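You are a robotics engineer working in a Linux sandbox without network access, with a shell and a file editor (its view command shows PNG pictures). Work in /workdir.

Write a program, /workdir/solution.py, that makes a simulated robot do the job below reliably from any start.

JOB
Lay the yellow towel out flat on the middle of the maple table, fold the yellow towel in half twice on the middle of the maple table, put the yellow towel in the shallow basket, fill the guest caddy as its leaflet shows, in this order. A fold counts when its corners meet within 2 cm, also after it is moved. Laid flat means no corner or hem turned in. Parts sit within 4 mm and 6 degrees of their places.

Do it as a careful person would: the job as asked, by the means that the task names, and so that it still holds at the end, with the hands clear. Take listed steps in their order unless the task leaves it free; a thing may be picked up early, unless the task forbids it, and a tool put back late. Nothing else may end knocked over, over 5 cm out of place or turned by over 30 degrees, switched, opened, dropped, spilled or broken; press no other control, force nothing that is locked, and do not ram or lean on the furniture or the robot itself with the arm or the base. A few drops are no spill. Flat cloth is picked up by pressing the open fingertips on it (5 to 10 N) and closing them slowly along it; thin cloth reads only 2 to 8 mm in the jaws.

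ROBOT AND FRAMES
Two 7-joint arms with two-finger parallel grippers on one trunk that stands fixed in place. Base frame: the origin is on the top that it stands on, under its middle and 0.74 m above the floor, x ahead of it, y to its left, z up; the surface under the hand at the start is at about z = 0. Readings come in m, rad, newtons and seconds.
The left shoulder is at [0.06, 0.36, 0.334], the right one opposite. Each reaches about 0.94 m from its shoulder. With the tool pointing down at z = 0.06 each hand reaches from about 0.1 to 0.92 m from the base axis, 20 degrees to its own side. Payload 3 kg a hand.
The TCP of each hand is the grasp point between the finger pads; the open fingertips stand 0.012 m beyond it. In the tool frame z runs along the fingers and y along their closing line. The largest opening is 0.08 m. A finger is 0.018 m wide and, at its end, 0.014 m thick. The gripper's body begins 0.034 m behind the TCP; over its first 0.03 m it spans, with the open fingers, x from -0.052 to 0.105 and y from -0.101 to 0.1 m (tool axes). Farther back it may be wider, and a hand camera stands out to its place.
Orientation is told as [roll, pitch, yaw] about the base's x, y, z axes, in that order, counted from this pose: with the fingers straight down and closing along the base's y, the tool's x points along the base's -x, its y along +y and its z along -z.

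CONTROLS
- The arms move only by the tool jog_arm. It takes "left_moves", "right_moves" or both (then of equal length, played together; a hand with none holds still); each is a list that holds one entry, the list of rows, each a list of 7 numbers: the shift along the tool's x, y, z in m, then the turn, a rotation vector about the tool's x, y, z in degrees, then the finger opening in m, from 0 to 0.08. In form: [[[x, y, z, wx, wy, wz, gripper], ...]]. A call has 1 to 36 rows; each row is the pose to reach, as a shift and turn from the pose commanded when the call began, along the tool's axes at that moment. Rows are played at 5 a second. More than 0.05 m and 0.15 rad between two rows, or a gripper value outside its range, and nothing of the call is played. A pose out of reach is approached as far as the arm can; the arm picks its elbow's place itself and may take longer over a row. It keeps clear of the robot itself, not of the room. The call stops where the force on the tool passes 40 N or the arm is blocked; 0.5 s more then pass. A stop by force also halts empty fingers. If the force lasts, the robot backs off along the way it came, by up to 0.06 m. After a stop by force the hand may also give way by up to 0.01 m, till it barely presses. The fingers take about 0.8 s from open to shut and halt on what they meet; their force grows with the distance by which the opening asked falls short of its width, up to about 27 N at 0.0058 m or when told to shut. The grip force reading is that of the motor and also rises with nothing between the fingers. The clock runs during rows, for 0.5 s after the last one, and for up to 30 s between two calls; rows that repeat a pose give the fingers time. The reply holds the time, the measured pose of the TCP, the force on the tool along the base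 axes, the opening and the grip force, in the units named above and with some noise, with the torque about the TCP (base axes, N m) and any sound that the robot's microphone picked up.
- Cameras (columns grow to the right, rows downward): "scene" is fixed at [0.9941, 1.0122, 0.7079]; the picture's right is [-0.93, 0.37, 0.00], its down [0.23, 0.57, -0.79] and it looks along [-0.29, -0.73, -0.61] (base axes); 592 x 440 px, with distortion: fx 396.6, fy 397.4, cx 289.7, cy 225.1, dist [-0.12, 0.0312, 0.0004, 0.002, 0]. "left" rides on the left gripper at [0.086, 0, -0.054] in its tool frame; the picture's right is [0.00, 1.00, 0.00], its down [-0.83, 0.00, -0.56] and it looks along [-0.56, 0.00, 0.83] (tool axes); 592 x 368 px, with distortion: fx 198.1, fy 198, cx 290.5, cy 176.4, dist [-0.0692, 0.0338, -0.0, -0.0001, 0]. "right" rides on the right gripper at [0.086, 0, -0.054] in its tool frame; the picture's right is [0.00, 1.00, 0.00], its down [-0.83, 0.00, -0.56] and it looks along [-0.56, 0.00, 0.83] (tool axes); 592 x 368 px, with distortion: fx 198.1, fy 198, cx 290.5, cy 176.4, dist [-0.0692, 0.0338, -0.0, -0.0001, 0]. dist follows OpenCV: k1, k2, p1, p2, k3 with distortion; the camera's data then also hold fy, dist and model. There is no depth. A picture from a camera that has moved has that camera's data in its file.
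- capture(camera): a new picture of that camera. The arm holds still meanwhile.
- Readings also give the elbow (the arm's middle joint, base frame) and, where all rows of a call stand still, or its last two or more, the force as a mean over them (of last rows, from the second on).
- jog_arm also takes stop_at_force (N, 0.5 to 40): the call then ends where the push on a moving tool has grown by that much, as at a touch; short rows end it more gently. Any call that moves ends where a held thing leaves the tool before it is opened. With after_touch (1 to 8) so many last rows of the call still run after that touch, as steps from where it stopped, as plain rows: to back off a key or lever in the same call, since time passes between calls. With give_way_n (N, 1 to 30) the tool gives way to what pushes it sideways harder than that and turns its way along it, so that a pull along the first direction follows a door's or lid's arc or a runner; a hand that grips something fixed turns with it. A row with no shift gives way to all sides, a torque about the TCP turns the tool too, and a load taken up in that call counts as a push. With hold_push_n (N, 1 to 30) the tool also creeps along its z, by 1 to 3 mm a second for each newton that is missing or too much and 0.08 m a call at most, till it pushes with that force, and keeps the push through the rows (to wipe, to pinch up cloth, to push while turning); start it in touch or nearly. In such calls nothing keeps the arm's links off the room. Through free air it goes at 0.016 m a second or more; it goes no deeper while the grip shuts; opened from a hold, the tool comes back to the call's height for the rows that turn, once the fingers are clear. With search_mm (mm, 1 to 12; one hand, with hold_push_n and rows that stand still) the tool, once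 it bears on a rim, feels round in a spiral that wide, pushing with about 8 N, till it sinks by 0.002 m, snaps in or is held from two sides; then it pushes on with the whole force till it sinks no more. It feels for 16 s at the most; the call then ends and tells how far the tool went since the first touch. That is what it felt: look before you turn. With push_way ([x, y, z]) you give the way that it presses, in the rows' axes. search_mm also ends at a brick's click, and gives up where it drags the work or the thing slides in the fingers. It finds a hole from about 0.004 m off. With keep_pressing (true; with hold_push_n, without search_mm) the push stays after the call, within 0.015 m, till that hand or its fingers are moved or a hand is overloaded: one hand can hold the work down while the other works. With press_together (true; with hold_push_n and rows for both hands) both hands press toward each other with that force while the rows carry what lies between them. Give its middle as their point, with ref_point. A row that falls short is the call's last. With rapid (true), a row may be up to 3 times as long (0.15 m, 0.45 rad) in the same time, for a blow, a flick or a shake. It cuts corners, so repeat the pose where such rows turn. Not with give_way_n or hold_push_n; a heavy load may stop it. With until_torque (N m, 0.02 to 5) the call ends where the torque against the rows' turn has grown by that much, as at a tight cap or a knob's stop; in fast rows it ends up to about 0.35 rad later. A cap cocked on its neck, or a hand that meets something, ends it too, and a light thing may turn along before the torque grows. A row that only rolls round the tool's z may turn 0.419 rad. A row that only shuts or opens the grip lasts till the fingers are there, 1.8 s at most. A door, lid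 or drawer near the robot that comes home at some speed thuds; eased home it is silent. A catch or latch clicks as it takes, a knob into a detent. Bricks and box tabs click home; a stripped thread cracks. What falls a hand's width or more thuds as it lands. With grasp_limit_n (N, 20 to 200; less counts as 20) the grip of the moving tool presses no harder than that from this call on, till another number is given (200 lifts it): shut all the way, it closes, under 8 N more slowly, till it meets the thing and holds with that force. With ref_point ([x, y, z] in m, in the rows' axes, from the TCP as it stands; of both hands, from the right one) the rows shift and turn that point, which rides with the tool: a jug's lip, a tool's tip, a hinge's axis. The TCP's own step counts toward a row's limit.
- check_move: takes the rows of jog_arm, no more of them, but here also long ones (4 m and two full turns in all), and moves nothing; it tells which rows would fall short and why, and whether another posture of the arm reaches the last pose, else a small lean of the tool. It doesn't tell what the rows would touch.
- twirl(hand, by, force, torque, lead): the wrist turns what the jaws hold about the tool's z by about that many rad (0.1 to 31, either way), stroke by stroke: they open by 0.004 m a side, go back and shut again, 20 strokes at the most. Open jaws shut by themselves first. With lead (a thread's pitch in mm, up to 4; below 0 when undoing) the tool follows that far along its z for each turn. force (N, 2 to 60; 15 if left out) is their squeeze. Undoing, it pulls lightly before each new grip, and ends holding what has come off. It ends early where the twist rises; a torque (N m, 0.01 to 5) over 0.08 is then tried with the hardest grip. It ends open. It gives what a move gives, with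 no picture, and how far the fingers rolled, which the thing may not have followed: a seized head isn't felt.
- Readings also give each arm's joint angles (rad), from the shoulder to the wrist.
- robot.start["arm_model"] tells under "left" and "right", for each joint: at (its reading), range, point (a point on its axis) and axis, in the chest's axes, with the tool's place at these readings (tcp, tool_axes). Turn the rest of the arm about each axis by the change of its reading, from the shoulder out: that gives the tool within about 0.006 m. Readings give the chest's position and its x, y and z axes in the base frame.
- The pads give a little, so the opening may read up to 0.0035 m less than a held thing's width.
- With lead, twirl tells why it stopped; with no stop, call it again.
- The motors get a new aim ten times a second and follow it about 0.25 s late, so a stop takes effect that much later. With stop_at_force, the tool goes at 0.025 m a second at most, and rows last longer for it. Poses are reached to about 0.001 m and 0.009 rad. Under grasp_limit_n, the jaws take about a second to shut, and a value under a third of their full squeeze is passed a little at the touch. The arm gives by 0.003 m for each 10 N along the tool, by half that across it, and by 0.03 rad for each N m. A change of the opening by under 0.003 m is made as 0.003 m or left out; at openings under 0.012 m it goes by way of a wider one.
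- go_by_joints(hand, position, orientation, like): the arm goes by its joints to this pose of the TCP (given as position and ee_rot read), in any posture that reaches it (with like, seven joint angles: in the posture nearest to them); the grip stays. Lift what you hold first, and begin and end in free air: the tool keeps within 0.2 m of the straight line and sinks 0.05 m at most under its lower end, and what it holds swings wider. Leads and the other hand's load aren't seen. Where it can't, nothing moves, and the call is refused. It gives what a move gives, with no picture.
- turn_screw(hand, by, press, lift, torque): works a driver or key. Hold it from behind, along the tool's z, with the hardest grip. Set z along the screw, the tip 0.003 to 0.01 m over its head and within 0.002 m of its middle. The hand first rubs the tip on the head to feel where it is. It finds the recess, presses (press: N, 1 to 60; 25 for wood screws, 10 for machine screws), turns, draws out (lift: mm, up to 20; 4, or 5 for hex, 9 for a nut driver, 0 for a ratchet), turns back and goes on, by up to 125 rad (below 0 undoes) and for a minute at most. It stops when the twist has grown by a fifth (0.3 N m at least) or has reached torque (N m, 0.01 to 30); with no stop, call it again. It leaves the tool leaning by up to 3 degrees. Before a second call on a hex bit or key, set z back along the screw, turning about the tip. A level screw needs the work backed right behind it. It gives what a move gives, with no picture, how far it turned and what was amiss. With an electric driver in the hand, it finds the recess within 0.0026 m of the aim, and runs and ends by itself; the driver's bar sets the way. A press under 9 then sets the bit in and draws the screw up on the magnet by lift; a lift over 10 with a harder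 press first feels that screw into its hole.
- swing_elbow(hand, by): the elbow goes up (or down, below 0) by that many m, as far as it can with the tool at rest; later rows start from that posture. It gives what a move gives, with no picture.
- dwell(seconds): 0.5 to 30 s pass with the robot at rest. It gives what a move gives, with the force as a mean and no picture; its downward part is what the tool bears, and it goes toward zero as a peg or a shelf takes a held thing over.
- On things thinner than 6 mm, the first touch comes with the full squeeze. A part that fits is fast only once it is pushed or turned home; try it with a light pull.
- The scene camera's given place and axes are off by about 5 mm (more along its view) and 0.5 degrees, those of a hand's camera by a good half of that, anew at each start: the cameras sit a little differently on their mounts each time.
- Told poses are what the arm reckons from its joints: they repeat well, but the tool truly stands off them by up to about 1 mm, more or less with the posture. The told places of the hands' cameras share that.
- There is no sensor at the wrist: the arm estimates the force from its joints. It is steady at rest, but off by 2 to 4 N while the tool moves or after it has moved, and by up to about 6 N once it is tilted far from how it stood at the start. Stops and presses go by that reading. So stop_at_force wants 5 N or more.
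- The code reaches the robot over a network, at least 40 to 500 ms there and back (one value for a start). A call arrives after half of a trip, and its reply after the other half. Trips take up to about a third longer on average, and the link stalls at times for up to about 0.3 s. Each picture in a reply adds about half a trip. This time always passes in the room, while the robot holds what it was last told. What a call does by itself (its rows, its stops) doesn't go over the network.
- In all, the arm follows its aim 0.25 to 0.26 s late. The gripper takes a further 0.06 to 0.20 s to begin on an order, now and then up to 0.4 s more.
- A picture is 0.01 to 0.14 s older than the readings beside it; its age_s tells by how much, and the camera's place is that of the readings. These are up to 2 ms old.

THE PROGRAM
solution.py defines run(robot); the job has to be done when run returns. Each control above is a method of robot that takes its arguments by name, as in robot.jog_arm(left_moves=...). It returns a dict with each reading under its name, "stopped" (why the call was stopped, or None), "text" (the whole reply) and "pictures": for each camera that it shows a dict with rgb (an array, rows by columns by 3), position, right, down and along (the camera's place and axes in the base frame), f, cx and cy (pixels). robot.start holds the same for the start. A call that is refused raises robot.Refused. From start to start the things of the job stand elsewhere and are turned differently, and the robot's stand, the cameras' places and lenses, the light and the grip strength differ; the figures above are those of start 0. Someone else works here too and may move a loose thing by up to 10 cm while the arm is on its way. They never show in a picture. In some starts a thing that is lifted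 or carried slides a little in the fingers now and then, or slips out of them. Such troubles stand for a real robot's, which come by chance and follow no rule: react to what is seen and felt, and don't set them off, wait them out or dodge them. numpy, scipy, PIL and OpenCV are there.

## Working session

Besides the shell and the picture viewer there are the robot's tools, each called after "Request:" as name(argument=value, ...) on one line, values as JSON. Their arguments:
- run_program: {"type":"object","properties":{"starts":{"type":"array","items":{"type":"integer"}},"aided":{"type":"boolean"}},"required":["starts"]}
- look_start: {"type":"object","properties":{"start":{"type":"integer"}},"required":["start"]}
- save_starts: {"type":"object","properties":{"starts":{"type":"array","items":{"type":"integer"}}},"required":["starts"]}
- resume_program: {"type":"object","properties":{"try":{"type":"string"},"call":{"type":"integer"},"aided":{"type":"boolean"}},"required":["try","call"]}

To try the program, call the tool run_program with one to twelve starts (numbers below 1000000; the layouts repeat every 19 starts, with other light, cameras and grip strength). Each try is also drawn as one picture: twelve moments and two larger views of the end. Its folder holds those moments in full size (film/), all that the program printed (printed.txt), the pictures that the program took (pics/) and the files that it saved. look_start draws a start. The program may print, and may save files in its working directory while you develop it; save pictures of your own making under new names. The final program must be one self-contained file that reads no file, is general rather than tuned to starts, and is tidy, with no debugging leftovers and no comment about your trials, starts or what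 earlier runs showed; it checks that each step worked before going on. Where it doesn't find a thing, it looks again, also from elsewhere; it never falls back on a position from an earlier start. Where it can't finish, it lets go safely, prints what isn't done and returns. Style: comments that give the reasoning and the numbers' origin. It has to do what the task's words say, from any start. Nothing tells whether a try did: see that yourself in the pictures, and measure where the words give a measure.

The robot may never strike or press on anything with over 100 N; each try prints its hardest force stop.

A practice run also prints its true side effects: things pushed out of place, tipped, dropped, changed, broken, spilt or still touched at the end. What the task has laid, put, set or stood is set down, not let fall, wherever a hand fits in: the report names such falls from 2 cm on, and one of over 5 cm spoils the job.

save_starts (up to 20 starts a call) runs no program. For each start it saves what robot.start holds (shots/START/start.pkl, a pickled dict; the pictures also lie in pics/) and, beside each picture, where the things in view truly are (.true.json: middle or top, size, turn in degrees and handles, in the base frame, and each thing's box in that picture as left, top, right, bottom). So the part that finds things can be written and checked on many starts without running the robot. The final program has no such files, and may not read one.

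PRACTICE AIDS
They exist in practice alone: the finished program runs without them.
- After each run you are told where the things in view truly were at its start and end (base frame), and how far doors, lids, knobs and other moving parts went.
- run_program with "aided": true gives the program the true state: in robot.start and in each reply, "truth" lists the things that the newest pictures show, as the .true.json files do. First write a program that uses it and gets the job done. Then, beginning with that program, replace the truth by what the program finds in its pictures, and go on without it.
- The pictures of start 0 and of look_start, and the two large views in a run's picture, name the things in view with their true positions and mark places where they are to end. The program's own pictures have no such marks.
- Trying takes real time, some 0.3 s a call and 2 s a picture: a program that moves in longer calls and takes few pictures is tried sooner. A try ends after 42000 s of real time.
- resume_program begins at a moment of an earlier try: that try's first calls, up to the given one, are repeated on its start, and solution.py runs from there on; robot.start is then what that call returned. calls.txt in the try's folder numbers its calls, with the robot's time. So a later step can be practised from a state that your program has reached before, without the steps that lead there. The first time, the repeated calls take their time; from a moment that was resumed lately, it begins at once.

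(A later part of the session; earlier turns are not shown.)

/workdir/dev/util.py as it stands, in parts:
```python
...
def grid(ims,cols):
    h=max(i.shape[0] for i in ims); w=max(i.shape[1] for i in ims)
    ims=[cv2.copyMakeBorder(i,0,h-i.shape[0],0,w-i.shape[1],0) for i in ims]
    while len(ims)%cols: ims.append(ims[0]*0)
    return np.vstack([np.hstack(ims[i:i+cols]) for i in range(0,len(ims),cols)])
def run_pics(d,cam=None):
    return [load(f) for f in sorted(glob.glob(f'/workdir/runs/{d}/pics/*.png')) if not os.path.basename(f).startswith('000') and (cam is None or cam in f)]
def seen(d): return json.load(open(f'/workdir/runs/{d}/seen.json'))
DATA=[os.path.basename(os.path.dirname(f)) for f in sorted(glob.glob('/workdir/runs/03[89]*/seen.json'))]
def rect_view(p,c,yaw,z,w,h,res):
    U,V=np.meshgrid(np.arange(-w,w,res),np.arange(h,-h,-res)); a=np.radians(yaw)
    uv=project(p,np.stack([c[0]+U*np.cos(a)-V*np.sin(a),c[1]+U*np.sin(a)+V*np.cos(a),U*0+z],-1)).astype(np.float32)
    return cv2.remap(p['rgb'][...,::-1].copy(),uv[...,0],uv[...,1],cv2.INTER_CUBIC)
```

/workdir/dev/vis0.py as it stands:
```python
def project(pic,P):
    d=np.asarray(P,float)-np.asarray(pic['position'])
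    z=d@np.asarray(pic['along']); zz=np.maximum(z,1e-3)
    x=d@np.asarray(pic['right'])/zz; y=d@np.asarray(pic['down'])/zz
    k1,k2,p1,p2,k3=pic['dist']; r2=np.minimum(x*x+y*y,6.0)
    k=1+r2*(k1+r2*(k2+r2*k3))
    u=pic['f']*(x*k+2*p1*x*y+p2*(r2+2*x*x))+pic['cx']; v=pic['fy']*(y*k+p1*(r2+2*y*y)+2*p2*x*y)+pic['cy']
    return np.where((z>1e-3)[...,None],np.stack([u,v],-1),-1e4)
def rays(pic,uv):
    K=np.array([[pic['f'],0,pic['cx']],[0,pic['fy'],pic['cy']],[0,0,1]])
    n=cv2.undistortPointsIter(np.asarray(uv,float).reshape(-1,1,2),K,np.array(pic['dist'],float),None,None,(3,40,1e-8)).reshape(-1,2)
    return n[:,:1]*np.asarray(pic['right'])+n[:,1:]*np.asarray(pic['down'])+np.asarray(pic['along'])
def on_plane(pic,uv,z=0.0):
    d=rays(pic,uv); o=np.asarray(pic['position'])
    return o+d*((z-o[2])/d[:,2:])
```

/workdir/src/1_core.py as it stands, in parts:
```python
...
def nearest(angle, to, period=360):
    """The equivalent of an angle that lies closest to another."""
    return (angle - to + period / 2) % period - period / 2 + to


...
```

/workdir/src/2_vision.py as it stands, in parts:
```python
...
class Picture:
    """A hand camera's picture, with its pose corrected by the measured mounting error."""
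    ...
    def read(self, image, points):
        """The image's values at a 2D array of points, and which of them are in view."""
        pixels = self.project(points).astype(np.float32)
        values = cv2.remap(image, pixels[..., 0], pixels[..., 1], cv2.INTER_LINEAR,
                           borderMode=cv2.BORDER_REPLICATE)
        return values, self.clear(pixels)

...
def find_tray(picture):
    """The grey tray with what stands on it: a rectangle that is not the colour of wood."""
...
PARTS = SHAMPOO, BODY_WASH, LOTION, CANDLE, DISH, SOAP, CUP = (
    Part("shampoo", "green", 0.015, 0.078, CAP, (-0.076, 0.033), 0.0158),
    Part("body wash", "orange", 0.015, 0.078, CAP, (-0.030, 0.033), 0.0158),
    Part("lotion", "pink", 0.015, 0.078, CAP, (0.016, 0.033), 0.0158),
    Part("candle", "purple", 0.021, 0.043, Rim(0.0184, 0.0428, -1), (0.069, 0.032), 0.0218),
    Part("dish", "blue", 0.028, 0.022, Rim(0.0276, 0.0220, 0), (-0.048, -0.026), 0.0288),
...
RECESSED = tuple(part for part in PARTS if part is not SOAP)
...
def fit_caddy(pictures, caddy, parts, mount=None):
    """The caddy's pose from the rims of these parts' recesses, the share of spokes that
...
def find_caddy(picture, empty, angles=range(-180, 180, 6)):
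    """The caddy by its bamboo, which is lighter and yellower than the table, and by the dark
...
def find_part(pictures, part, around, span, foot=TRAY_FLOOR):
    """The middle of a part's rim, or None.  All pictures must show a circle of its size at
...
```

```bash
cd /workdir; cat src/2_vision.py
```

```text
# ------------------------------------------------------------------------------ pictures

CLEAR_ROWS = 226  # below this row a hand's camera sees its own fingers


class Picture:
    """A hand camera's picture, with its pose corrected by the measured mounting error."""

    def __init__(self, data, mount):
        self.data, self.rgb = data, data["rgb"]
        told = np.column_stack([data["right"], data["down"], data["along"]])
        self.eye = np.array(data["position"]) + told @ mount[:3]
        self.axes = told @ Rotation.from_rotvec(mount[3:]).as_matrix()
        self.matrix = np.array([[data["f"], 0, data["cx"]], [0, data["fy"], data["cy"]], [0, 0, 1]])
        self.smooth = self.tint = None

    def project(self, points):
        local = (points - self.eye) @ self.axes
        x, y = (local[..., i] / np.maximum(local[..., 2], 1e-3) for i in (0, 1))
        k1, k2, p1, p2, k3 = self.data["dist"]
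        r2 = np.minimum(x * x + y * y, 6.0)
        k = 1 + r2 * (k1 + r2 * (k2 + r2 * k3))
        bent = np.stack([x * k + 2 * p1 * x * y + p2 * (r2 + 2 * x * x),
                         y * k + 2 * p2 * x * y + p1 * (r2 + 2 * y * y)], axis=-1)
        return bent * self.matrix.diagonal()[:2] + self.matrix[:2, 2]

    def rays(self, pixels):
        flat = cv2.undistortPointsIter(np.reshape(pixels, (-1, 1, 2)).astype(float), self.matrix,
                                       np.array(self.data["dist"], float), None, None, (3, 30, 1e-6))
        return at(flat[:, 0], 1) @ self.axes.T

    def on_plane(self, pixels, z):
        rays = self.rays(pixels)
        return self.eye[:2] + rays[:, :2] * (z - self.eye[2]) / np.minimum(rays[:, 2:], -0.1)

    def clear(self, pixels):
        return ((pixels > 2) & (pixels < [self.rgb.shape[1] - 3, CLEAR_ROWS])).all(axis=-1)

    def read(self, image, points):
        """The image's values at a 2D array of points, and which of them are in view."""
        pixels = self.project(points).astype(np.float32)
        values = cv2.remap(image, pixels[..., 0], pixels[..., 1], cv2.INTER_LINEAR,
                           borderMode=cv2.BORDER_REPLICATE)
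        return values, self.clear(pixels)

    def colours(self):
        if self.smooth is None:
            self.smooth = cv2.GaussianBlur(self.rgb.astype(np.float32), (0, 0), 0.7)
        return self.smooth

    def tints(self):
        """log(R/G), log(B/G) and log G, less those of the maple table.  This takes out
        the exposure and the colour cast, and most of the shadows."""
        if self.tint is None:
            red, green, blue = cv2.split(np.log(self.colours() + 8))
            tint = cv2.merge([red - green, blue - green, green])
            some = tint[:CLEAR_ROWS:3, ::3].reshape(-1, 3)
            wood = some[(np.abs(some[:, :2] - [0.37, -0.42]) < 0.22).all(axis=1)]
            self.tint = tint - np.float32(np.median(wood, 0) if len(wood) > 200 else [0.33, -0.41, 4.5])
        return self.tint


# Colours as ranges of the first two tints.
HUES = {"green": ((-3.0, -0.5), (-1.5, 0.15)), "orange": ((0.22, 0.9), (-1.5, -0.05)),
        "pink": ((0.05, 0.5), (0.28, 0.65)), "purple": ((-0.1, 0.6), (0.7, 3.0)),
        "blue": ((-3.0, -0.48), (0.38, 3.0)), "white": ((-0.42, -0.13), (0.1, 0.5))}


def hue(picture, name):
    (a0, a1), (b0, b1) = HUES[name]
    return np.float32(cv2.inRange(picture.tints(), (a0, b0, -9), (a1, b1, 9)) > 0)


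class Sheet:
    """A map of the table round a point; rows run along x and columns along y."""

    def __init__(self, middle, half, cell):
        self.cell = cell
        self.xy = middle[:2] + self.offsets(*half)

    def offsets(self, half_x, half_y):
        x, y = (np.arange(-round(h / self.cell), round(h / self.cell) + 1) for h in (half_x, half_y))
        return np.stack(np.meshgrid(x, y, indexing="ij"), axis=-1) * self.cell

    def draw(self, picture, image, z):
        values, seen = picture.read(image, at(self.xy, z))
        return values * seen.reshape(seen.shape + (1,) * (values.ndim - 2))

    def peak(self, scores):
        cell = np.unravel_index(np.argmax(scores), scores.shape)
        return float(scores[cell]), self.xy[cell]

    def find_box(self, half, angles, score):
        """The best pose of a rectangular thing.  score gets the map's offsets in the
        thing's frame, to build its stencils from, and returns a map of merits."""
        offsets = self.offsets(*[np.hypot(*half) + 0.025] * 2)

        def best(trials):
            return max(((*self.peak(score(offsets @ spin(a))), a) for a in trials), key=lambda t: t[0])
        merit, middle, angle = best(best(angles)[2] + np.arange(-4, 5))
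        return merit, Box(middle, float(angle), np.array(half))


def mean_under(values, stencil):
    """For every cell, the mean of a map under a stencil that is centred there."""
    weights = np.float32(stencil) / max(np.count_nonzero(stencil), 1)
    return cv2.filter2D(np.float32(values), -1, weights, borderType=cv2.BORDER_CONSTANT)


def band(distance, low, high):
    return (distance > low) & (distance <= high)


def find_front_edge(picture):
    """x of the table's front edge: the line along y across which the brightness jumps at
    most places."""
    sheet = Sheet(np.array([0.75, picture.eye[1]]), (0.15, 0.35), 0.002)
    light, seen = picture.read(picture.tints(), at(sheet.xy, 0))
    jump = np.abs(ndimage.gaussian_filter1d(light, 1.2, axis=0, order=1)).sum(axis=-1) * seen
    return float(sheet.xy[np.argmax(np.percentile(jump, 35, axis=1)), 0, 0])


BASKET_HALF, BASKET_RIM = (0.153, 0.118), 0.046


def find_basket(picture):
    """Wicker is the only thing here with a strong fine pattern in the colours of wood."""
    tints = picture.tints()
    light = np.ascontiguousarray(tints[..., 2])
    rough = np.abs(light - cv2.medianBlur(light, 5))
    wicker = (np.minimum(rough, 0.06) / 0.06 + np.clip(-light, 0, 0.5)) * (tints[..., 1] < 0.15)
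    sheet = Sheet(picture.eye + [0.05, 0, 0], (0.3, 0.35), 0.003)
    wicker = sheet.draw(picture, np.float32(wicker), BASKET_RIM - 0.006)

    def score(local):
        gap = beyond_box(local, BASKET_HALF)
        return mean_under(wicker, band(gap, -0.018, 0)) - mean_under(wicker, band(gap, 0, 0.018))
    merit, basket = sheet.find_box(BASKET_HALF, range(-45, 135, 6), score)
    print('basket merit %.2f' % merit)  #DBG
    return basket if merit > 0.25 else None


def find_tray(picture):
    """The grey tray with what stands on it: a rectangle that is not the colour of wood."""
    tints, half = picture.tints(), (0.11, 0.075)
    sheet = Sheet(picture.eye, (0.25, 0.35), 0.004)
    grey = sheet.draw(picture, np.float32((tints[..., 1] > 0.15) & (tints[..., 2] < 0.1)), 0.012)
    grey -= sheet.draw(picture, np.float32(tints[..., 1] > 0.8), 0.012)

    def score(local):
        gap = beyond_box(local, half)
        return mean_under(grey, gap < 0) - mean_under(np.abs(grey), band(gap, 0.004, 0.024))
    merit, tray = sheet.find_box(half, range(0, 180, 6), score)
    print('tray merit %.2f' % merit)  #DBG
    return tray if merit > 0.25 else None


def find_tub(picture):
    """Points of the blue tub that stands beyond the basket."""
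    sheet = Sheet(picture.eye + [0, 0.25, 0], (0.4, 0.3), 0.008)
    blue = ndimage.binary_opening(sheet.draw(picture, hue(picture, "blue"), 0.03) > 0.5, iterations=2)
    return sheet.xy[blue & ~ndimage.binary_erosion(blue)]


# ------------------------------------------------------------------------------ round things

# A sharp circle on a thing: its radius, its height over the thing's foot, and whether it is
# brighter outside (+1), brighter inside (-1) or only of another colour (0).
Rim = namedtuple("Rim", "radius height sign")
Part = namedtuple("Part", "name hue radius height rim seat seat_radius")
CAP = Rim(0.0100, 0.0780, -1)
# In the order of the leaflet, with the seat that it shows, in the caddy's frame.  The
# recesses are 0.8 mm wider in radius than their parts; the soap's seat is the dish.
PARTS = SHAMPOO, BODY_WASH, LOTION, CANDLE, DISH, SOAP, CUP = (
    Part("shampoo", "green", 0.015, 0.078, CAP, (-0.076, 0.033), 0.0158),
    Part("body wash", "orange", 0.015, 0.078, CAP, (-0.030, 0.033), 0.0158),
    Part("lotion", "pink", 0.015, 0.078, CAP, (0.016, 0.033), 0.0158),
    Part("candle", "purple", 0.021, 0.043, Rim(0.0184, 0.0428, -1), (0.069, 0.032), 0.0218),
    Part("dish", "blue", 0.028, 0.022, Rim(0.0276, 0.0220, 0), (-0.048, -0.026), 0.0288),
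    Part("soap", "white", 0.0205, 0.022, Rim(0.0201, 0.0205, -1), (-0.048, -0.026), None),
    Part("cup", "white", 0.025, 0.070, Rim(0.0218, 0.0707, 1), (0.036, -0.028), 0.0258))
RECESSED = tuple(part for part in PARTS if part is not SOAP)
CADDY_HALF, CADDY_TOP, TRAY_FLOOR = (0.1, 0.062), 0.015, 0.004
SPOKES = 48


def rim_pixels(picture, middle, radius, sign, reach):
    """Where a level circle's edge crosses each of its spokes, searched within reach."""
    steps = np.arange(-reach, reach, 0.0001)
    points = at(middle[:2] + circle(SPOKES)[:, None] * (radius + steps)[:, None], middle[2])
    colours, seen = picture.read(picture.colours(), points)
    slope = ndimage.gaussian_filter1d(colours, 4, axis=1, order=1)
    slope = sign * slope.mean(axis=-1) if sign else np.linalg.norm(slope, axis=-1) / np.sqrt(3)
    crests = (slope == ndimage.maximum_filter1d(slope, 7, axis=1)) & seen
    crests[:, :2] = crests[:, -2:] = False
    merit = slope * crests * (1 - 0.5 * (steps / reach) ** 2)
    good = merit.max(axis=1) > 0.12  # grey levels in 0.1 mm; grain stays below this
    return picture.project(points[np.arange(SPOKES), merit.argmax(axis=1)][good])


def robust_fit(misses, start, scale):
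    return optimize.least_squares(misses, start, loss="cauchy", f_scale=scale, x_scale=0.001).x


def fit_circle(pictures, middle, radius, sign, reach=0.005):
    """A level circle's middle and the share of its spokes that agree with it.  From one
    picture the height stays as given, from several it is measured."""
    middle, free = np.array(middle, float), 3 if len(pictures) > 1 else 2
    for reach in (reach, 0.003, 0.0015):
        edges = [(p, rim_pixels(p, middle, radius, sign, reach)) for p in pictures]
        edges = [(p, pixels) for p, pixels in edges if len(pixels) > 8]
        if len(edges) < free - 1:
            return middle, 0.0

        def misses(guess):
            x, y, z = *guess, *middle[free:]
            return np.concatenate([np.linalg.norm(p.on_plane(pixels, z) - [x, y], axis=1) - radius
                                   for p, pixels in edges])
        middle[:free] = robust_fit(misses, middle[:free], reach / 5)
    return middle, np.count_nonzero(np.abs(misses(middle[:free])) < 0.0006) / SPOKES / len(pictures)


def fit_caddy(pictures, caddy, parts, mount=None):
    """The caddy's pose from the rims of these parts' recesses, the share of spokes that
    agree, and the camera's mounting error, which is solved for if a start for it is given."""
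    state = np.r_[caddy.middle, np.radians(caddy.angle), () if mount is None else mount]

    def unpack(state):
        views = pictures if mount is None else [Picture(p.data, state[3:]) for p in pictures]
        return Box(state[:2], np.degrees(state[2]), caddy.half), views
    for reach in (0.008, 0.004, 0.002):
        box, views = unpack(state)
        found = [np.vstack([np.column_stack([pixels, np.tile([*part.seat, part.seat_radius], (len(pixels), 1))])
                            for part in parts for pixels in
                            [rim_pixels(view, at(box.place(part.seat), CADDY_TOP), part.seat_radius, 1, reach)]])
                 for view in views]
        if min(map(len, found)) < 12:
            return caddy, 0.0, mount

        def misses(state):
            box, views = unpack(state)
            return np.concatenate([
                np.linalg.norm(v.on_plane(f[:, :2], CADDY_TOP) - box.place(f[:, 2:4]), axis=1) - f[:, 4]
                for v, f in zip(views, found)] + [0.05 * state[3:]])
        state = robust_fit(misses, state, reach / 6)
    share = np.count_nonzero(np.abs(misses(state)) < 0.0007) / SPOKES / len(parts) / len(pictures)
    return unpack(state)[0], share, state[3:]


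def find_caddy(picture, empty, angles=range(-180, 180, 6)):
    """The caddy by its bamboo, which is lighter and yellower than the table, and by the dark
    rims and coloured floors of the recesses that are still empty."""
    sheet = Sheet(picture.eye + [0.1, 0, 0], (0.22, 0.3), 0.003)
    tints = sheet.draw(picture, picture.tints(), CADDY_TOP)
    bamboo = np.clip(-tints[..., 1] * 5, -1, 1) * (np.abs(tints[..., 1]) < 0.4)
    light = np.clip(tints[..., 2] - cv2.GaussianBlur(tints[..., 2], (0, 0), 4), -0.2, 0.2) / 0.2
    floors = {part: sheet.draw(picture, hue(picture, part.hue), 0.009) for part in empty if part.rim is CAP}

    def score(local):
        gap = beyond_box(local, CADDY_HALF)
        rims = {p: np.linalg.norm(local - p.seat, axis=-1) - p.seat_radius for p in RECESSED}
        merit = (mean_under(bamboo, (gap < 0) & (np.min(list(rims.values()), axis=0) > 0))
                 - mean_under(bamboo, band(gap, 0, 0.02))) / 2
        if empty:
            rim = np.min([rims[p] for p in empty], axis=0)
            merit += mean_under(light, band(rim, 0, 0.005)) - mean_under(light, band(rim, -0.005, 0))
        return merit + sum(mean_under(floor, rims[p] < -0.003) for p, floor in floors.items()) / 3
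    merit, caddy = sheet.find_box(CADDY_HALF, angles, score)
    print('caddy merit %.2f' % merit)  #DBG
    return caddy if merit > 0.3 else None


def find_part(pictures, part, around, span, foot=TRAY_FLOOR):
    """The middle of a part's rim, or None.  All pictures must show a circle of its size at
    its height, and its colour on the body below."""
    sheet, rim = Sheet(around, (span, span), 0.002), part.rim
    offsets = sheet.offsets(0.044, 0.044)
    radii = np.linalg.norm(offsets, axis=-1)
    rounds, tinted = [], []
    for picture in pictures:
        colours = sheet.draw(picture, np.log(picture.colours() + 30), foot + rim.height)
        slopes = [ndimage.gaussian_filter1d(colours, 0.8, axis=axis, order=1) for axis in (0, 1)]
        slopes = [s.mean(axis=-1) if rim.sign else s[..., 0] - s[..., 2] for s in slopes]
        strength = np.hypot(*slopes) + 0.03
        ring = (np.abs(radii - rim.radius) < 0.0015)[..., None] * offsets / rim.radius
        rounds.append((rim.sign or 1) * sum(mean_under(slopes[i] / strength, ring[..., i]) for i in (0, 1)))
        body = sheet.draw(picture, hue(picture, part.hue), foot + 0.68 * part.height)
        tinted.append(mean_under(body, radii < part.radius + 0.002))
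    enough = 0.08 if part is CANDLE else 0.25  # from above, a candle shows little of its glass
    merits = (np.mean(rounds, 0) + np.min(rounds, 0)) / 2 * np.minimum(np.mean(tinted, 0) / enough, 1)
    merit, xy = sheet.peak(merits)
    middle, share = fit_circle(pictures, at(xy, foot + rim.height), rim.radius, rim.sign)
    print(part.name, 'merit %.2f share %.2f foot %.4f' % (merit, share, middle[2] - rim.height))  #DBG
    return middle if merit > 0.25 and share > 0.45 else None
```

```bash
cd /workdir; cat dev/util.py dev/t1.py; cat dev/cl0.py; ls runs | tail -40
```

```text
import json,cv2,numpy as np,glob,os,pickle
exec(open('/workdir/dev/vis0.py').read())
def load(path):
    p=json.load(open(path[:-4]+'.json')); p['rgb']=cv2.imread(path)[...,::-1].copy()
    for k in('position','right','down','along'): p[k]=np.array(p[k])
    return p
def truth(s):
    seen={}
    for c in ['scene','left','right']:
        for t in json.load(open(f'/workdir/shots/{s}/pics/000_{c}.true.json'))['things']: seen[t['name']]=t
    return seen
def grid(ims,cols):
    h=max(i.shape[0] for i in ims); w=max(i.shape[1] for i in ims)
    ims=[cv2.copyMakeBorder(i,0,h-i.shape[0],0,w-i.shape[1],0) for i in ims]
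    while len(ims)%cols: ims.append(ims[0]*0)
    return np.vstack([np.hstack(ims[i:i+cols]) for i in range(0,len(ims),cols)])
def run_pics(d,cam=None):
    return [load(f) for f in sorted(glob.glob(f'/workdir/runs/{d}/pics/*.png')) if not os.path.basename(f).startswith('000') and (cam is None or cam in f)]
def seen(d): return json.load(open(f'/workdir/runs/{d}/seen.json'))
DATA=[os.path.basename(os.path.dirname(f)) for f in sorted(glob.glob('/workdir/runs/03[89]*/seen.json'))]
def rect_view(p,c,yaw,z,w,h,res):
    U,V=np.meshgrid(np.arange(-w,w,res),np.arange(h,-h,-res)); a=np.radians(yaw)
    uv=project(p,np.stack([c[0]+U*np.cos(a)-V*np.sin(a),c[1]+U*np.sin(a)+V*np.cos(a),U*0+z],-1)).astype(np.float32)
    return cv2.remap(p['rgb'][...,::-1].copy(),uv[...,0],uv[...,1],cv2.INTER_CUBIC)
import sys,time,io,contextlib
from util import *
exec(open('../src/1_core.py').read()+open('../src/2_vision.py').read())
np.set_printoptions(precision=1, suppress=True, linewidth=170)
for d in DATA:
    S=seen(d); L=[Picture(p,np.zeros(6)) for p in run_pics(d,'left')]; R=[Picture(p,np.zeros(6)) for p in run_pics(d,'right')]
    buf=io.StringIO(); out=[]; T=[]
    def err(b,t,off,per): return None if b is None else np.r_[(b.middle-t['centre'][:2])*1000,nearest(b.angle-t['yaw']-off,0,per)]
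    with contextlib.redirect_stdout(buf):
        for f in(lambda:(round(find_front_edge(L[0]),3),round(find_front_edge(R[0]),3)),lambda:err(find_basket(L[0]),S['shallow basket'],90,180),lambda:err(find_basket(L[1]),S['shallow basket'],90,180),lambda:err(find_tray(R[0]),S['gray toiletry tray'],0,180),lambda:err(find_caddy(R[0],RECESSED),S['bamboo guest caddy'],0,360),lambda:err(find_caddy(R[0],()),S['bamboo guest caddy'],0,180)):
            t=time.process_time(); out.append(f()); T.append(time.process_time()-t)
    print(d[9:],*out,' '.join(l.split()[-1] for l in buf.getvalue().splitlines()))
print(np.array(T)*1000)
SH={'left':np.array([0.06,0.36,0.334]),'right':np.array([0.06,-0.36,0.334])}
def leaned(h,p,R,limit=0.695):
    p=np.array(p,float); d=p-SH[h]; d[2]=0; d/=np.linalg.norm(d); ax=np.cross(d,[0,0,1])
    for th in range(0,80,2):
        Q=Rot.from_rotvec(ax*np.radians(th)).as_matrix()@R
        z=Q[:,2]; w=p-0.207*z; v=w-SH[h]; u=v-z*(v@z); u/=np.linalg.norm(u)
        if np.linalg.norm(v-0.088*u)<limit: break
    return Q
def W(h,p,yaw=0,g=None): return (np.array(p,float),leaned(h,p,rpy(0,0,yaw)),g)
def tw(b,tag=''):
    t=b.thing('yellow towel')
    print(tag,'t=%.1f'%b.last['time'],'wall %.0f'%(time.time()-T0),t and (t['own_corners'],t['lies_open'],t['top_z']),'w',b.width('left'),b.width('right'),'F',b.force('left'),b.force('right'),flush=True)
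def yellow(rgb):
    l=np.log(cv2.GaussianBlur(rgb.astype(np.float32),(0,0),0.8)+8)
    return 2*l[...,1]-l[...,0]-l[...,2]
def towel_map(pic,z=0.004,res=0.002):
    X,Y=np.meshgrid(np.arange(0.2,0.8,res),np.arange(-0.5,0.8,res),indexing='ij')
    uv=project(pic,np.stack([X,Y,X*0+z],-1)).astype(np.float32)
    m=(cv2.remap(yellow(pic['rgb']),uv[...,0],uv[...,1],cv2.INTER_LINEAR)>0.42).astype(np.uint8)
    m=cv2.morphologyEx(m,cv2.MORPH_OPEN,np.ones((2,2)))
    n,lab,st,_=cv2.connectedComponentsWithStats(m)
    m=lab==1+np.argmax(st[1:,4])
    return np.c_[X[m],Y[m]]
def view_pose(h,xy,height,yaw=0,tilt=20):
    R=Rot.from_euler('z',yaw,degrees=True).as_matrix()@rpy(0,tilt,0)
    return (np.array([xy[0],xy[1],height])-R@np.array([0.086,0,-0.054]),R,0.08)
def pinch(b,spots,opening=0.04,push=7,z0=0.03):
    """spots: {hand:(xy,yaw)}"""
    b.move({h:[W(h,[*xy,0.09],yaw,opening),W(h,[*xy,z0],yaw,opening)] for h,(xy,yaw) in spots.items()})
    b.move({h:[(np.r_[xy,0.019],None,None)] for h,(xy,yaw) in spots.items()},step=0.006)
    print('  before press',[ (b.pos(h),b.force(h)) for h in spots])
    paths={h:[(b.pos(h),b.rot(h),opening)]*5 for h in spots}
    rep=b.play(paths,hold_push_n=push)
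    print('  pressed',[ (b.pos(h),b.force(h)) for h in spots],rep['text'][:200].split('time')[0])
    n=8
    paths={h:[(b.pos(h),b.rot(h),opening*(1-(i+1)/n)) for i in range(n)]+[(b.pos(h),b.rot(h),0)]*2 for h in spots}
    b.play(paths,hold_push_n=push)
    print('  closed',[ (b.pos(h),b.force(h),b.width(h)) for h in spots])
def tip_of(pts,d):
    s=pts@d; tip=pts[s>s.max()-0.003].mean(0)
    for _ in range(2):
        near=pts[np.linalg.norm(pts-tip,axis=1)<0.05]; inward=near.mean(0)-tip; inward/=np.linalg.norm(inward)
        s=near@-inward; tip=near[s>s.max()-0.002].mean(0)
    return tip,inward
def yaw_across(inward,near=0):
    a=np.degrees(np.arctan2(inward[1],inward[0]))
    return (a-near+90)%180-90+near
def ang(v): return np.degrees(np.arctan2(v[1],v[0]))
def unit(v): return np.asarray(v,float)/np.linalg.norm(v)
def yaw_of(R): return ang(np.array([R[1,1],-R[0,1]]))
def near_yaw(a,near,period=180): return (a-near+period/2)%period-period/2+near
def pinch2(b,spots,push=6,zc=0.017):
    """spots: {hand:(xy,yaw,opening)}"""
    b.move({h:[W(h,[*xy,0.08],yaw,o),W(h,[*xy,zc+0.012],yaw,o),W(h,[*xy,zc],yaw,o)] for h,(xy,yaw,o) in spots.items()},turn=0.14)
    n=5
    paths={h:[(b.pos(h),b.rot(h),o)]*3+[(b.pos(h),b.rot(h),o*(1-(i+1)/n)) for i in range(n)] for h,(xy,yaw,o) in spots.items()}
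    t=b.last['time']; f=[(b.pos(h),b.force(h)) for h in spots]
    b.play(paths,hold_push_n=push)
    print('  closed %.1fs'%(b.last['time']-t),f,[ (b.pos(h),b.force(h),b.width(h)) for h in spots])
def both(b,pts,yaws,**kw):
    return b.move({h:[W(h,p[i],yaws[i]) for p in pts] for i,h in enumerate(('left','right'))},turn=0.14,**kw)
def corners(b): return np.array(b.thing('yellow towel')['own_corners'])
def inward_at(pts,c,r=0.04):
    near=pts[np.linalg.norm(pts-c[:2],axis=1)<r]; return unit(near.mean(0)-c[:2]),len(near)*4e-6/(np.pi*r*r)
def taut(b,x,yc,z,yaws,d0,d1):
    both(b,[([x,yc+d0/2,z],[x,yc-d0/2,z])],yaws)
    t=b.last['time']
    rep=both(b,[([x,yc+d1/2,z],[x,yc-d1/2,z])],yaws,step=0.01,stop_at_force=5)
    d=np.linalg.norm(b.pos('left')-b.pos('right'))
    print('taut',d,'%.1fs'%(b.last['time']-t),b.force('left'),b.force('right'),b.width('left'),b.width('right'))
    return d
def lay(b,yc,d,xe,sgn,yaws,L=0.26,drag=0.06,ze=0.025):
    P=lambda x,z:([x,yc+d/2,z],[x,yc-d/2,z])
    x0=xe-sgn*(L+drag)
    both(b,[P(x0,L+0.04),P(x0+sgn*0.03,L),P(xe-sgn*0.03,ze+0.015),P(xe,ze)],yaws,step=0.03,hold=0)
def release(b,hands,g=0.04,d=(0,0,0.08)):
    b.move({h:[(None,None,g),(None,None,g),(b.pos(h)+np.array(d),None,g)] for h in hands},step=0.025)
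def top_look(b,xc,yc,tag):
    b.move({'left':[view_pose('left',[xc,yc+0.1],0.36)],'right':[view_pose('right',[xc,yc-0.14],0.36)]},turn=0.14,step=0.045)
    p=b.cap('left'); b.cap('right'); tw(b,tag); return p
def try_pinch(b,h,tip,inw,yaw,variants):
    for inset,o,push in variants:
        pinch2(b,{h:(tip[:2]+inset*inw,yaw,o)},push=push); b.cap(h); tw(b,'pinch %s'%((inset,o,push),))
        if b.width(h)>0.0012: return True
        b.go(h,b.pos(h)+[0,0,0.04])
    return False
from scipy import ndimage
def towel_mask(rgb):
    y=yellow(rgb); base=np.median(y[:220][(y[:220]>-0.15)&(y[:220]<0.35)])
    lab,n=ndimage.label(y>base+0.33)
    if n==0: return None
    cnt=np.bincount(lab[y>base+0.5],minlength=n+1); cnt[0]=0
    if cnt.max()<40: return None
    return ndimage.binary_fill_holes(lab==cnt.argmax())
def outline(pic,z=0.005,step=0.002):
    m=towel_mask(pic['rgb'])
    big=cv2.resize(cv2.GaussianBlur(m.astype(np.float32),(0,0),0.7),None,fx=3,fy=3,interpolation=cv2.INTER_LINEAR)>0.5
    c=max(cv2.findContours(big.astype(np.uint8),cv2.RETR_EXTERNAL,cv2.CHAIN_APPROX_NONE)[0],key=len)[:,0]
    d=rays(pic,(c-1)/3.0); d[:,2]=np.minimum(d[:,2],-0.15); o=np.asarray(pic['position'])
    P=(o+d*((z-o[2])/d[:,2:]))[:,:2]
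    P=ndimage.gaussian_filter1d(P,2,axis=0,mode='wrap')
    if cv2.contourArea(P.astype(np.float32),True)<0: P=P[::-1]
    P=np.r_[P,P[:1]]; s=np.r_[0,np.cumsum(np.linalg.norm(np.diff(P,axis=0),axis=1))]
    t=np.arange(0,s[-1],step)
    return np.c_[np.interp(t,s,P[:,0]),np.interp(t,s,P[:,1])]
def tips(P):
    """convex points of the outline: (xy, inward, angle, crookedness)"""
    def opening(k):
        a=np.roll(P,k,0)-P; c=np.roll(P,-k,0)-P
        return np.degrees(np.arctan2(c[:,0]*a[:,1]-c[:,1]*a[:,0],(a*c).sum(1)))%360
    o=(opening(6)+opening(12))/2; out=[]
    for i in np.nonzero((o==ndimage.minimum_filter1d(o,15,mode='wrap'))&(o<140))[0]:
        side=[P[(i+s*np.arange(3,21))%len(P)] for s in(-1,1)]
        d=[unit(q[-4:].mean(0)-q[:4].mean(0)) for q in side]
        crook=max(np.abs((q-q.mean(0))@[-e[1],e[0]]).max() for q,e in zip(side,d))
        out.append((P[i],unit(d[0]+d[1]),np.degrees(np.arccos(d[0]@d[1])),crook))
    return out
def trailing(P,d):
    i=np.argmax(P@d); T=[t for t in tips(P) if t[0]@d>P[i]@d-0.012]
    if T: t=min(T,key=lambda t:abs(t[2]-85)); return t[0],t[1]
    return P[i],unit(P[(i+15)%len(P)]+P[i-15]-2*P[i])
def hang_length(b,h='left'):
    pic=b.cap('right'); m=towel_mask(pic['rgb']); p=b.pos(h)
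    v,u=np.nonzero(m); d=rays(pic,np.c_[u,v]); o=np.asarray(pic['position'])
    n=unit(np.r_[(p-o)[:2],0]); Q=o+d*(((p-o)@n)/(d@n))[:,None]
    return p[2]-np.percentile(Q[:,2],0.1)
def side_view(xc,y):
    R=Rot.from_euler('x',50,degrees=True).as_matrix()@rpy(0,25,0)
    return (np.array([xc,y,0.27])-R@np.array([0.086,0,-0.054]),R,0.08)
def trail(b,xc,yc,yaw):
    y0=yc-0.13
    b.move({'left':[W('left',b.pos('left')+[0,0,0.12],yaw),W('left',[xc,y0,0.51],yaw)],'right':[(None,),side_view(xc,y0-0.33)]},step=0.045,turn=0.14,hold=2)
    L=hang_length(b); tw(b,'hang L=%.3f'%L)
    ye=min(yc+0.22,y0+0.07+L-0.06); ze=max(0.06,L-(ye-y0-0.07))
    b.move({'left':[W('left',[xc,y0,L+0.01],yaw),W('left',[xc,y0+0.04,L-0.015],yaw),W('left',[xc,ye,ze],yaw)],'right':[(None,),(None,),view_pose('right',[xc,yc-0.10],0.28)]},step=0.035,turn=0.14)
    P=outline(b.cap('right')); tip,inw=trailing(P,np.array([0,-1.0])); tw(b,'trail tip %s %s'%(tip,inw))
    return L,tip,inw
def pinch2(b,spots,push=9,zc=0.017):
    rep=b.move({h:[W(h,[*xy,0.08],yaw,o),W(h,[*xy,zc+0.012],yaw,o),W(h,[*xy,zc],yaw,o)] for h,(xy,yaw,o) in spots.items()},turn=0.14)
    if rep['stopped'] or any(np.linalg.norm(b.pos(h)[:2]-spots[h][0])>0.01 for h in spots): raise SystemError('blocked')
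    n=int(max(s[2] for s in spots.values())/0.005)
    paths={h:[(b.pos(h),b.rot(h),o)]*3+[(b.pos(h),b.rot(h),o*(1-(i+1)/n)) for i in range(n)] for h,(xy,yaw,o) in spots.items()}
    t=b.last['time']; f=[(b.pos(h)[2],b.force(h)[2]) for h in spots]
    b.play(paths,hold_push_n=push)
    print('  closed %.1fs'%(b.last['time']-t),np.array(f).ravel(),np.array([(b.pos(h)[2],b.force(h)[2],b.width(h)) for h in spots]).ravel())
def side_view(xc,y):
    R=Rot.from_euler('x',55,degrees=True).as_matrix()@rpy(0,25,0)
    return (np.array([xc,y,0.24])-R@np.array([0.086,0,-0.054]),R,0.08)
def trail(b,xc,yc,yaw):
    y0=yc-0.16
    b.move({'left':[W('left',b.pos('left')+[0,0,0.12],yaw),W('left',[xc-0.03,y0,0.57],yaw)],'right':[(None,),side_view(xc,y0-0.36)]},step=0.048,turn=0.14,hold=1)
    L=hang_length(b); tw(b,'hang L=%.3f'%L)
    b.move({'left':[W('left',[xc-0.03,y0,L+0.035],yaw),W('left',[xc,y0+0.28,L-0.10],yaw),W('left',[xc,y0+0.40,max(0.08,L-0.22)],yaw)],'right':[(None,),(None,),view_pose('right',[xc,yc-0.12],0.28)]},step=0.04,turn=0.14)
    P=outline(b.cap('right')); tip,inw=trailing(P,np.array([0,-1.0])); tw(b,'trail tip %s %s'%(tip,inw))
    return L,tip,inw
def tw(b,tag=''):
    t=b.thing('yellow towel')
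    print(tag,'t=%.0f/%.0f'%(b.last['time'],time.time()-T0),t and str((np.array(t['own_corners'])*1000).round().astype(int).tolist()).replace(' ',''),t and t['lies_open'],'w',b.width('left'),b.width('right'),flush=True)
def tips(P):
    """convex points of the outline: (xy, inward, angle, crookedness, sides)"""
    def opening(k):
        a=np.roll(P,k,0)-P; c=np.roll(P,-k,0)-P
        return np.degrees(np.arctan2(c[:,0]*a[:,1]-c[:,1]*a[:,0],(a*c).sum(1)))%360
    o=(opening(6)+opening(12))/2; out=[]
    for i in np.nonzero((o==ndimage.minimum_filter1d(o,15,mode='wrap'))&(o<140))[0]:
        side=[P[(i+s*np.arange(3,21))%len(P)] for s in(-1,1)]
        d=[unit(q[-4:].mean(0)-q[:4].mean(0)) for q in side]
        crook=max(np.abs((q-q.mean(0))@[-e[1],e[0]]).max() for q,e in zip(side,d))
        out.append((P[i],unit(d[0]+d[1]),np.degrees(np.arccos(d[0]@d[1])),crook,d))
    return out
def pinch3(b,spots,push=8,zc=0.018,rate=0.005):
    """spots: {hand:(xy,yaw,opening)}"""
    rep=b.move({h:[W(h,[*xy,0.06],yaw,o),W(h,[*xy,zc+0.010],yaw,o),W(h,[*xy,zc],yaw,o)] for h,(xy,yaw,o) in spots.items()},turn=0.14)
    if rep['stopped'] or any(np.linalg.norm(b.pos(h)[:2]-spots[h][0])>0.01 for h in spots): raise SystemError('blocked')
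    n=int(max(s[2] for s in spots.values())/rate)
    paths={h:[(b.pos(h),b.rot(h),o)]*3+[(b.pos(h),b.rot(h),o*(1-(i+1)/n)) for i in range(n)] for h,(xy,yaw,o) in spots.items()}
    t=b.last['time']; f=[(b.pos(h)[2],b.force(h)[2]) for h in spots]
    b.play(paths,hold_push_n=push)
    print('  closed %.1fs'%(b.last['time']-t),np.array(f).ravel(),np.array([(b.pos(h)[2],b.force(h)[2],b.width(h)) for h in spots]).ravel())
def unpinch(b,hands,g=0.05,up=0.07):
    b.move({h:[(None,None,g),(b.pos(h)+[0,0,up],None,g)] for h in hands},step=0.035)
_tw=tw
def tw(b,tag=''):
    b.cap('scene'); _tw(b,tag)
def run(robot):
    global T0; T0=time.time()
    try: run2(robot)
    except SystemError as e: print(e)
def RX(a): return Rot.from_euler('x',a,degrees=True).as_matrix()
def RY(a): return Rot.from_euler('y',a,degrees=True).as_matrix()
def RZ(a): return Rot.from_euler('z',a,degrees=True).as_matrix()
def squeeze(b,hands,o,push=9,rate=0.007,way=None):
    kw=dict(hold_push_n=push)
    if way is not None: kw['push_way']=[float(v) for v in way]
    t=b.last['time']; first=3
    for k in range(5):
        n=max(1,int(o/rate))
        rep=b.play({h:[(b.pos(h),b.rot(h),o)]*first+[(b.pos(h),b.rot(h),o*(1-(i+1)/n)) for i in range(n)] for h in hands},**kw)
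        if not rep['stopped']: break
        o=max(b.width(h) for h in hands); first=0
    print('  closed %.1fs'%(b.last['time']-t),np.array([(b.pos(h)[2],b.force(h)[2],b.width(h)) for h in hands]).ravel())
def seq(ps): return {h:[p[h] for p in ps] for h in('left','right')}
def side(x,yl,yr,z,g=0.0,pitch=0,lean=5):
    return {'right':(np.array([x,yr,z]),RY(pitch)@rpy(0,-lean,90),g),'left':(np.array([x,yl,z]),RY(pitch)@rpy(0,-lean,-90),g)}
def look(b,tag):
    b.move({'right':[W('right',[0.5,-0.05,0.3],45)],'left':[view_pose('left',[0.53,0.24],0.22,-90)]},turn=0.14); b.cap('left'); tw(b,tag)
013_start11
014_start11
015_start11
016_start11
017_start11
018_start11
019_start11
020_start11
021_start11
022_start11
023_start11
024_start11
025_start11
026_start11
027_start11
028_start11
029_start11
030_start11
031_start11
032_start11
033_start11
034_start11
035_start11
036_start11
037_start11
038_start190
038_start191
038_start192
038_start193
038_start194
038_start195
038_start196
038_start197
038_start198
038_start199
039_start203
039_start205
039_start206
039_start207
039_start214
```

```bash
cd /workdir/dev; cat > t2.py <<'EOF'
import sys,time,io,contextlib
from util import *
exec(open('../src/1_core.py').read()+open('../src/2_vision.py').read())
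np.set_printoptions(precision=1, suppress=True, linewidth=200)
print(json.dumps(seen(DATA[0]))[:2500])
for d in DATA:
    S=seen(d); R=[Picture(p,np.zeros(6)) for p in run_pics(d,'right')]
    buf=io.StringIO()
    with contextlib.redirect_stdout(buf):
        t=time.process_time()
        c=find_caddy(R[0],RECESSED)
        c,sh,m=fit_caddy([R[i] for i in (1,2,3,4,7)],c,RECESSED,np.zeros(6))
        t1=time.process_time()-t
    T=S['bamboo guest caddy']
    print(d[9:],np.r_[(c.middle-T['centre'][:2])*1000,nearest(c.angle-T['yaw'],0)],'%.2f'%sh,m*1000,'%.1f'%t1)
EOF
python3 t2.py
```

```text
{"yellow towel": {"name": "yellow towel", "centre": [0.537, 0.179, 0.022], "corners": [[0.505, 0.301, 0.01], [0.46, 0.123, 0.025], [0.605, 0.088, 0.01], [0.629, 0.239, 0.005]], "top_z": 0.071, "own_corners": [[0.521, 0.118, 0.003], [0.447, 0.237, 0.004], [0.51, 0.242, 0.041], [0.593, 0.085, 0.003]], "lies_open": 0.29}, "middle of the maple table": {"name": "middle of the maple table", "top": [0.46, 0.18, 0.0], "size": [1.0, 0.56], "yaw": 90.0}, "towel basket": {"name": "towel basket", "top": [0.507, 0.483, 0.008], "size": [0.2, 0.27], "yaw": 110.0}, "bamboo guest caddy": {"name": "bamboo guest caddy", "centre": [0.648, -0.106, 0.008], "size": [0.2, 0.124, 0.015], "yaw": -94.0, "tilt": 0, "foot_top_z": [0.0, 0.015]}, "mini shampoo": {"name": "mini shampoo", "centre": [0.406, -0.099, 0.043], "size": [0.03, 0.03, 0.078], "yaw": 91.0, "tilt": 0, "foot_top_z": [0.004, 0.082]}, "mini lotion": {"name": "mini lotion", "centre": [0.408, -0.255, 0.043], "size": [0.03, 0.03, 0.078], "yaw": 91.0, "tilt": 0, "foot_top_z": [0.004, 0.082]}, "mini body wash": {"name": "mini body wash", "centre": [0.406, -0.149, 0.043], "size": [0.03, 0.03, 0.078], "yaw": 91.0, "tilt": 0, "foot_top_z": [0.004, 0.082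]}, "votive candle": {"name": "votive candle", "centre": [0.407, -0.202, 0.025], "size": [0.042, 0.042, 0.042], "yaw": 91.0, "tilt": 0, "foot_top_z": [0.004, 0.046]}, "round guest dish": {"name": "round guest dish", "centre": [0.476, -0.112, 0.015], "size": [0.056, 0.056, 0.022], "yaw": 91.0, "tilt": 0, "foot_top_z": [0.004, 0.026]}, "guest cup": {"name": "guest cup", "centre": [0.478, -0.242, 0.039], "size": [0.05, 0.05, 0.07], "yaw": 91.0, "tilt": 0, "foot_top_z": [0.004, 0.074]}, "round guest soap": {"name": "round guest soap", "centre": [0.479, -0.179, 0.015], "size": [0.041, 0.041, 0.022], "yaw": 91.0, "tilt": 0, "foot_top_z": [0.004, 0.026]}, "shallow basket": {"name": "shallow basket", "centre": [0.507, 0.483, 0.023], "size": [0.236, 0.306, 0.046], "yaw": 110.0, "tilt": 0, "foot_top_z": [0.0, 0.046]}, "gray toiletry tray": {"name": "gray toiletry tray", "centre": [0.444, -0.177, 0.007], "size": [0.22, 0.15, 0.014], "yaw": 91.0, "tilt": 0, "foot_top_z": [0.0, 0.014]}, "guest caddy leaflet": {"name": "guest caddy leaflet", "centre": [0.193, -0.07, 0.133], "size": [0.42, 0.193, 0.265], "yaw": 99.0, "tilt": 0, "foot_top_z": [0.0, 0.265]}, "red t-shirt": {"name": "red t-shirt", "centre": [0.347, -0.461, 0.036], "corners": [[0.299, -0.344, 0.012], [0.248, -0.426, 0.006], [0.418
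190 [-0.9 -0.1  0.7] 0.86 [ 1.6  1.2 -0.2  2.8 -3.2 -3.8] 2.0
191 [ 0.1 -0.6  0.3] 0.93 [-1.6  2.2 -3.7 -3.8  4.3  0.5] 2.0
192 [ 0.1  0.4 -0.1] 0.88 [-0.1  0.6  4.4  1.8  8.  -1.8] 2.3
193 [-1.2  0.4  0.4] 0.92 [-0.7 -3.  -1.8 -6.3  0.  -5.9] 2.4
194 [-0.1 -0.5  0.1] 0.95 [ 1.9  0.2 -5.1 -0.9 -3.9 -1.8] 2.3
196 [-0.3  1.1  0.4] 0.88 [-3.8 -3.   4.7  0.8  5.4 -3.5] 2.3
197 [-1.   0.1  0.6] 0.91 [ 0.6  0.1 -0.8 -0.7 10.  -5.2] 2.4
198 [-0.4  0.6 -0.4] 0.87 [-0.1  0.4  1.5  2.5  2.7  3.2] 2.4
199 [-0.9  0.3  0.2] 0.91 [ 0.4  1.1 -2.  -0.5 -0.3 -2. ] 2.3
203 [-1.  -0.8  0.1] 0.92 [ 2.  -2.5 -1.4 -2.7 -1.6 -5.1] 2.3
205 [-0.5  0.3 -0.4] 0.94 [-2.   1.4  0.3 -3.3  4.1  5.9] 2.3
206 [ 0.4 -0.6 -0.1] 0.88 [ 0.6  0.8  0.1 -2.3  0.7 -3. ] 2.0
207 [-0.8  0.   0.5] 0.92 [-2.3 -1.1  2.3  2.7 -0.2 -2.6] 1.9
214 [0.3 0.  0.4] 0.86 [-1.7  1.7  6.3 -6.2  4.9  5.1] 1.9
```

```bash
cd /workdir/dev; cat > t3.py <<'EOF'
import sys,time,io,contextlib
from util import *
exec(open('../src/1_core.py').read()+open('../src/2_vision.py').read())
np.set_printoptions(precision=1, suppress=True, linewidth=200)
N={'shampoo':'mini shampoo','body wash':'mini body wash','lotion':'mini lotion','candle':'votive candle','dish':'round guest dish','soap':'round guest soap','cup':'guest cup'}
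import pickle,os
M={}
for d in DATA:
    S=seen(d); raw=run_pics(d,'right'); R=[Picture(p,np.zeros(6)) for p in raw]
    with contextlib.redirect_stdout(io.StringIO()):
        c=find_caddy(R[0],RECESSED); tray=find_tray(R[0])
        c,sh,m=fit_caddy([R[i] for i in (1,2,3,4,7)],c,RECESSED,np.zeros(6))
    M[d]=m
    R=[Picture(p,m) for p in raw]
    o=[]
    for part in PARTS:
        buf=io.StringIO()
        with contextlib.redirect_stdout(buf):
            t=time.process_time(); x=find_part([R[5],R[6]],part,tray.middle,0.13); t=time.process_time()-t
        w=buf.getvalue().split()
        o.append('%s %s/%s/%s'%('--' if x is None else '%.1f'%(np.linalg.norm(x[:2]-S[N[part.name]]['centre'][:2])*1000),w[-5][1:],w[-3][1:],round(float(w[-1])*1000,1)))
    print(d[9:],' | '.join(o),'%.2f'%t)
pickle.dump(M,open('M.pkl','wb'))
EOF
python3 t3.py
```

```text
190 1.1 .75/.90/4.1 | 0.2 .93/.94/3.8 | 0.6 .91/.96/4.1 | 0.6 .92/.00/4.0 | 0.5 .54/.58/-2.5 | 0.5 .92/.00/3.7 | 0.8 .85/.00/4.1 0.04
191 0.3 .92/.98/3.7 | 0.4 .93/.98/4.2 | 0.4 .84/.88/4.1 | 0.4 .92/.00/4.0 | 2.4 .43/.56/-0.9 | 0.6 .93/.91/3.6 | 0.9 .74/.00/3.7 0.04
192 0.7 .91/.98/3.9 | 0.8 .93/.98/3.7 | 0.7 .86/.96/3.9 | 0.7 .92/.00/3.9 | 1.3 .46/.53/-2.1 | 0.9 .93/.99/3.6 | 0.7 .63/.98/3.7 0.05
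193 1.0 .81/.89/4.2 | 1.3 .94/.97/3.8 | 0.9 .93/.98/4.2 | 1.4 .92/.00/3.9 | 0.8 .62/.80/2.4 | 1.2 .93/.94/3.9 | 1.5 .78/.98/3.5 0.05
194 0.3 .96/.99/3.8 | 0.2 .94/.98/3.9 | 0.8 .90/.93/4.0 | 1.2 .93/.00/3.8 | 1.0 .53/.97/4.3 | 0.4 .93/.99/3.6 | 0.9 .79/.99/3.8 0.05
196 0.7 .94/.00/3.9 | 0.7 .95/.96/3.9 | 0.6 .84/.92/4.4 | 0.5 .92/.00/4.2 | 0.6 .48/.53/-1.5 | 0.7 .93/.98/3.7 | 0.6 .73/.97/3.9 0.04
197 2.3 .83/.85/4.2 | 1.4 .94/.83/4.1 | 0.6 .91/.98/4.9 | 1.1 .91/.99/4.6 | 1.4 .60/.56/-1.6 | 0.8 .92/.96/4.3 | 0.3 .78/.97/4.0 0.05
198 0.8 .62/.84/3.9 | 0.2 .91/.97/4.1 | 0.3 .86/.93/4.2 | 0.7 .89/.99/4.6 | 1.2 .75/.74/2.0 | 0.5 .92/.94/3.8 | 0.6 .77/.96/3.7 0.05
199 1.0 .95/.00/4.0 | 0.5 .95/.98/4.2 | 0.4 .91/.98/4.3 | 0.8 .92/.00/4.1 | 0.5 .34/.58/-2.0 | 0.9 .93/.98/4.0 | 0.7 .80/.99/3.9 0.05
203 1.2 .83/.93/3.6 | 0.9 .95/.00/3.5 | 0.6 .93/.96/3.8 | 0.8 .92/.00/3.6 | 1.5 .52/.58/-0.4 | 0.5 .93/.95/3.4 | 0.5 .76/.98/3.6 0.05
205 0.5 .90/.98/3.2 | 0.4 .94/.99/3.2 | 0.3 .92/.99/3.5 | 0.1 .91/.00/3.6 | 0.4 .56/.60/-2.5 | 0.1 .92/.99/3.5 | 0.6 .63/.00/3.2 0.05
206 0.3 .91/.99/3.3 | 0.6 .93/.98/3.6 | 1.1 .90/.96/4.0 | 0.9 .92/.00/3.6 | 0.6 .65/.90/3.9 | 0.9 .93/.99/3.6 | 0.8 .76/.00/3.9 0.05
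207 0.5 .94/.00/4.5 | 1.2 .94/.97/4.7 | 0.8 .90/.95/5.2 | 0.9 .91/.00/5.0 | 0.9 .55/.90/5.2 | 0.1 .93/.00/4.7 | 0.3 .78/.96/4.0 0.05
214 0.8 .94/.98/3.3 | 1.0 .94/.00/3.3 | 0.8 .90/.99/3.6 | 1.2 .91/.00/3.4 | 1.6 .56/.76/1.8 | 1.2 .92/.97/3.3 | 0.9 .76/.98/3.3 0.04
```

```bash
cd /workdir/dev; cat > v1.py <<'EOF'
from util import *
ims=[]
for d in DATA[:4]+DATA[4:8]:
    S=seen(d); raw=run_pics(d,'right')
    for k in (5,6):
        ims.append(rect_view(raw[k],S['round guest dish']['centre'],0,0.026,0.045,0.045,0.0003))
cv2.imwrite('/workdir/v/dish.png',grid(ims,4))
EOF
python3 v1.py
```

```text
(no output)
```

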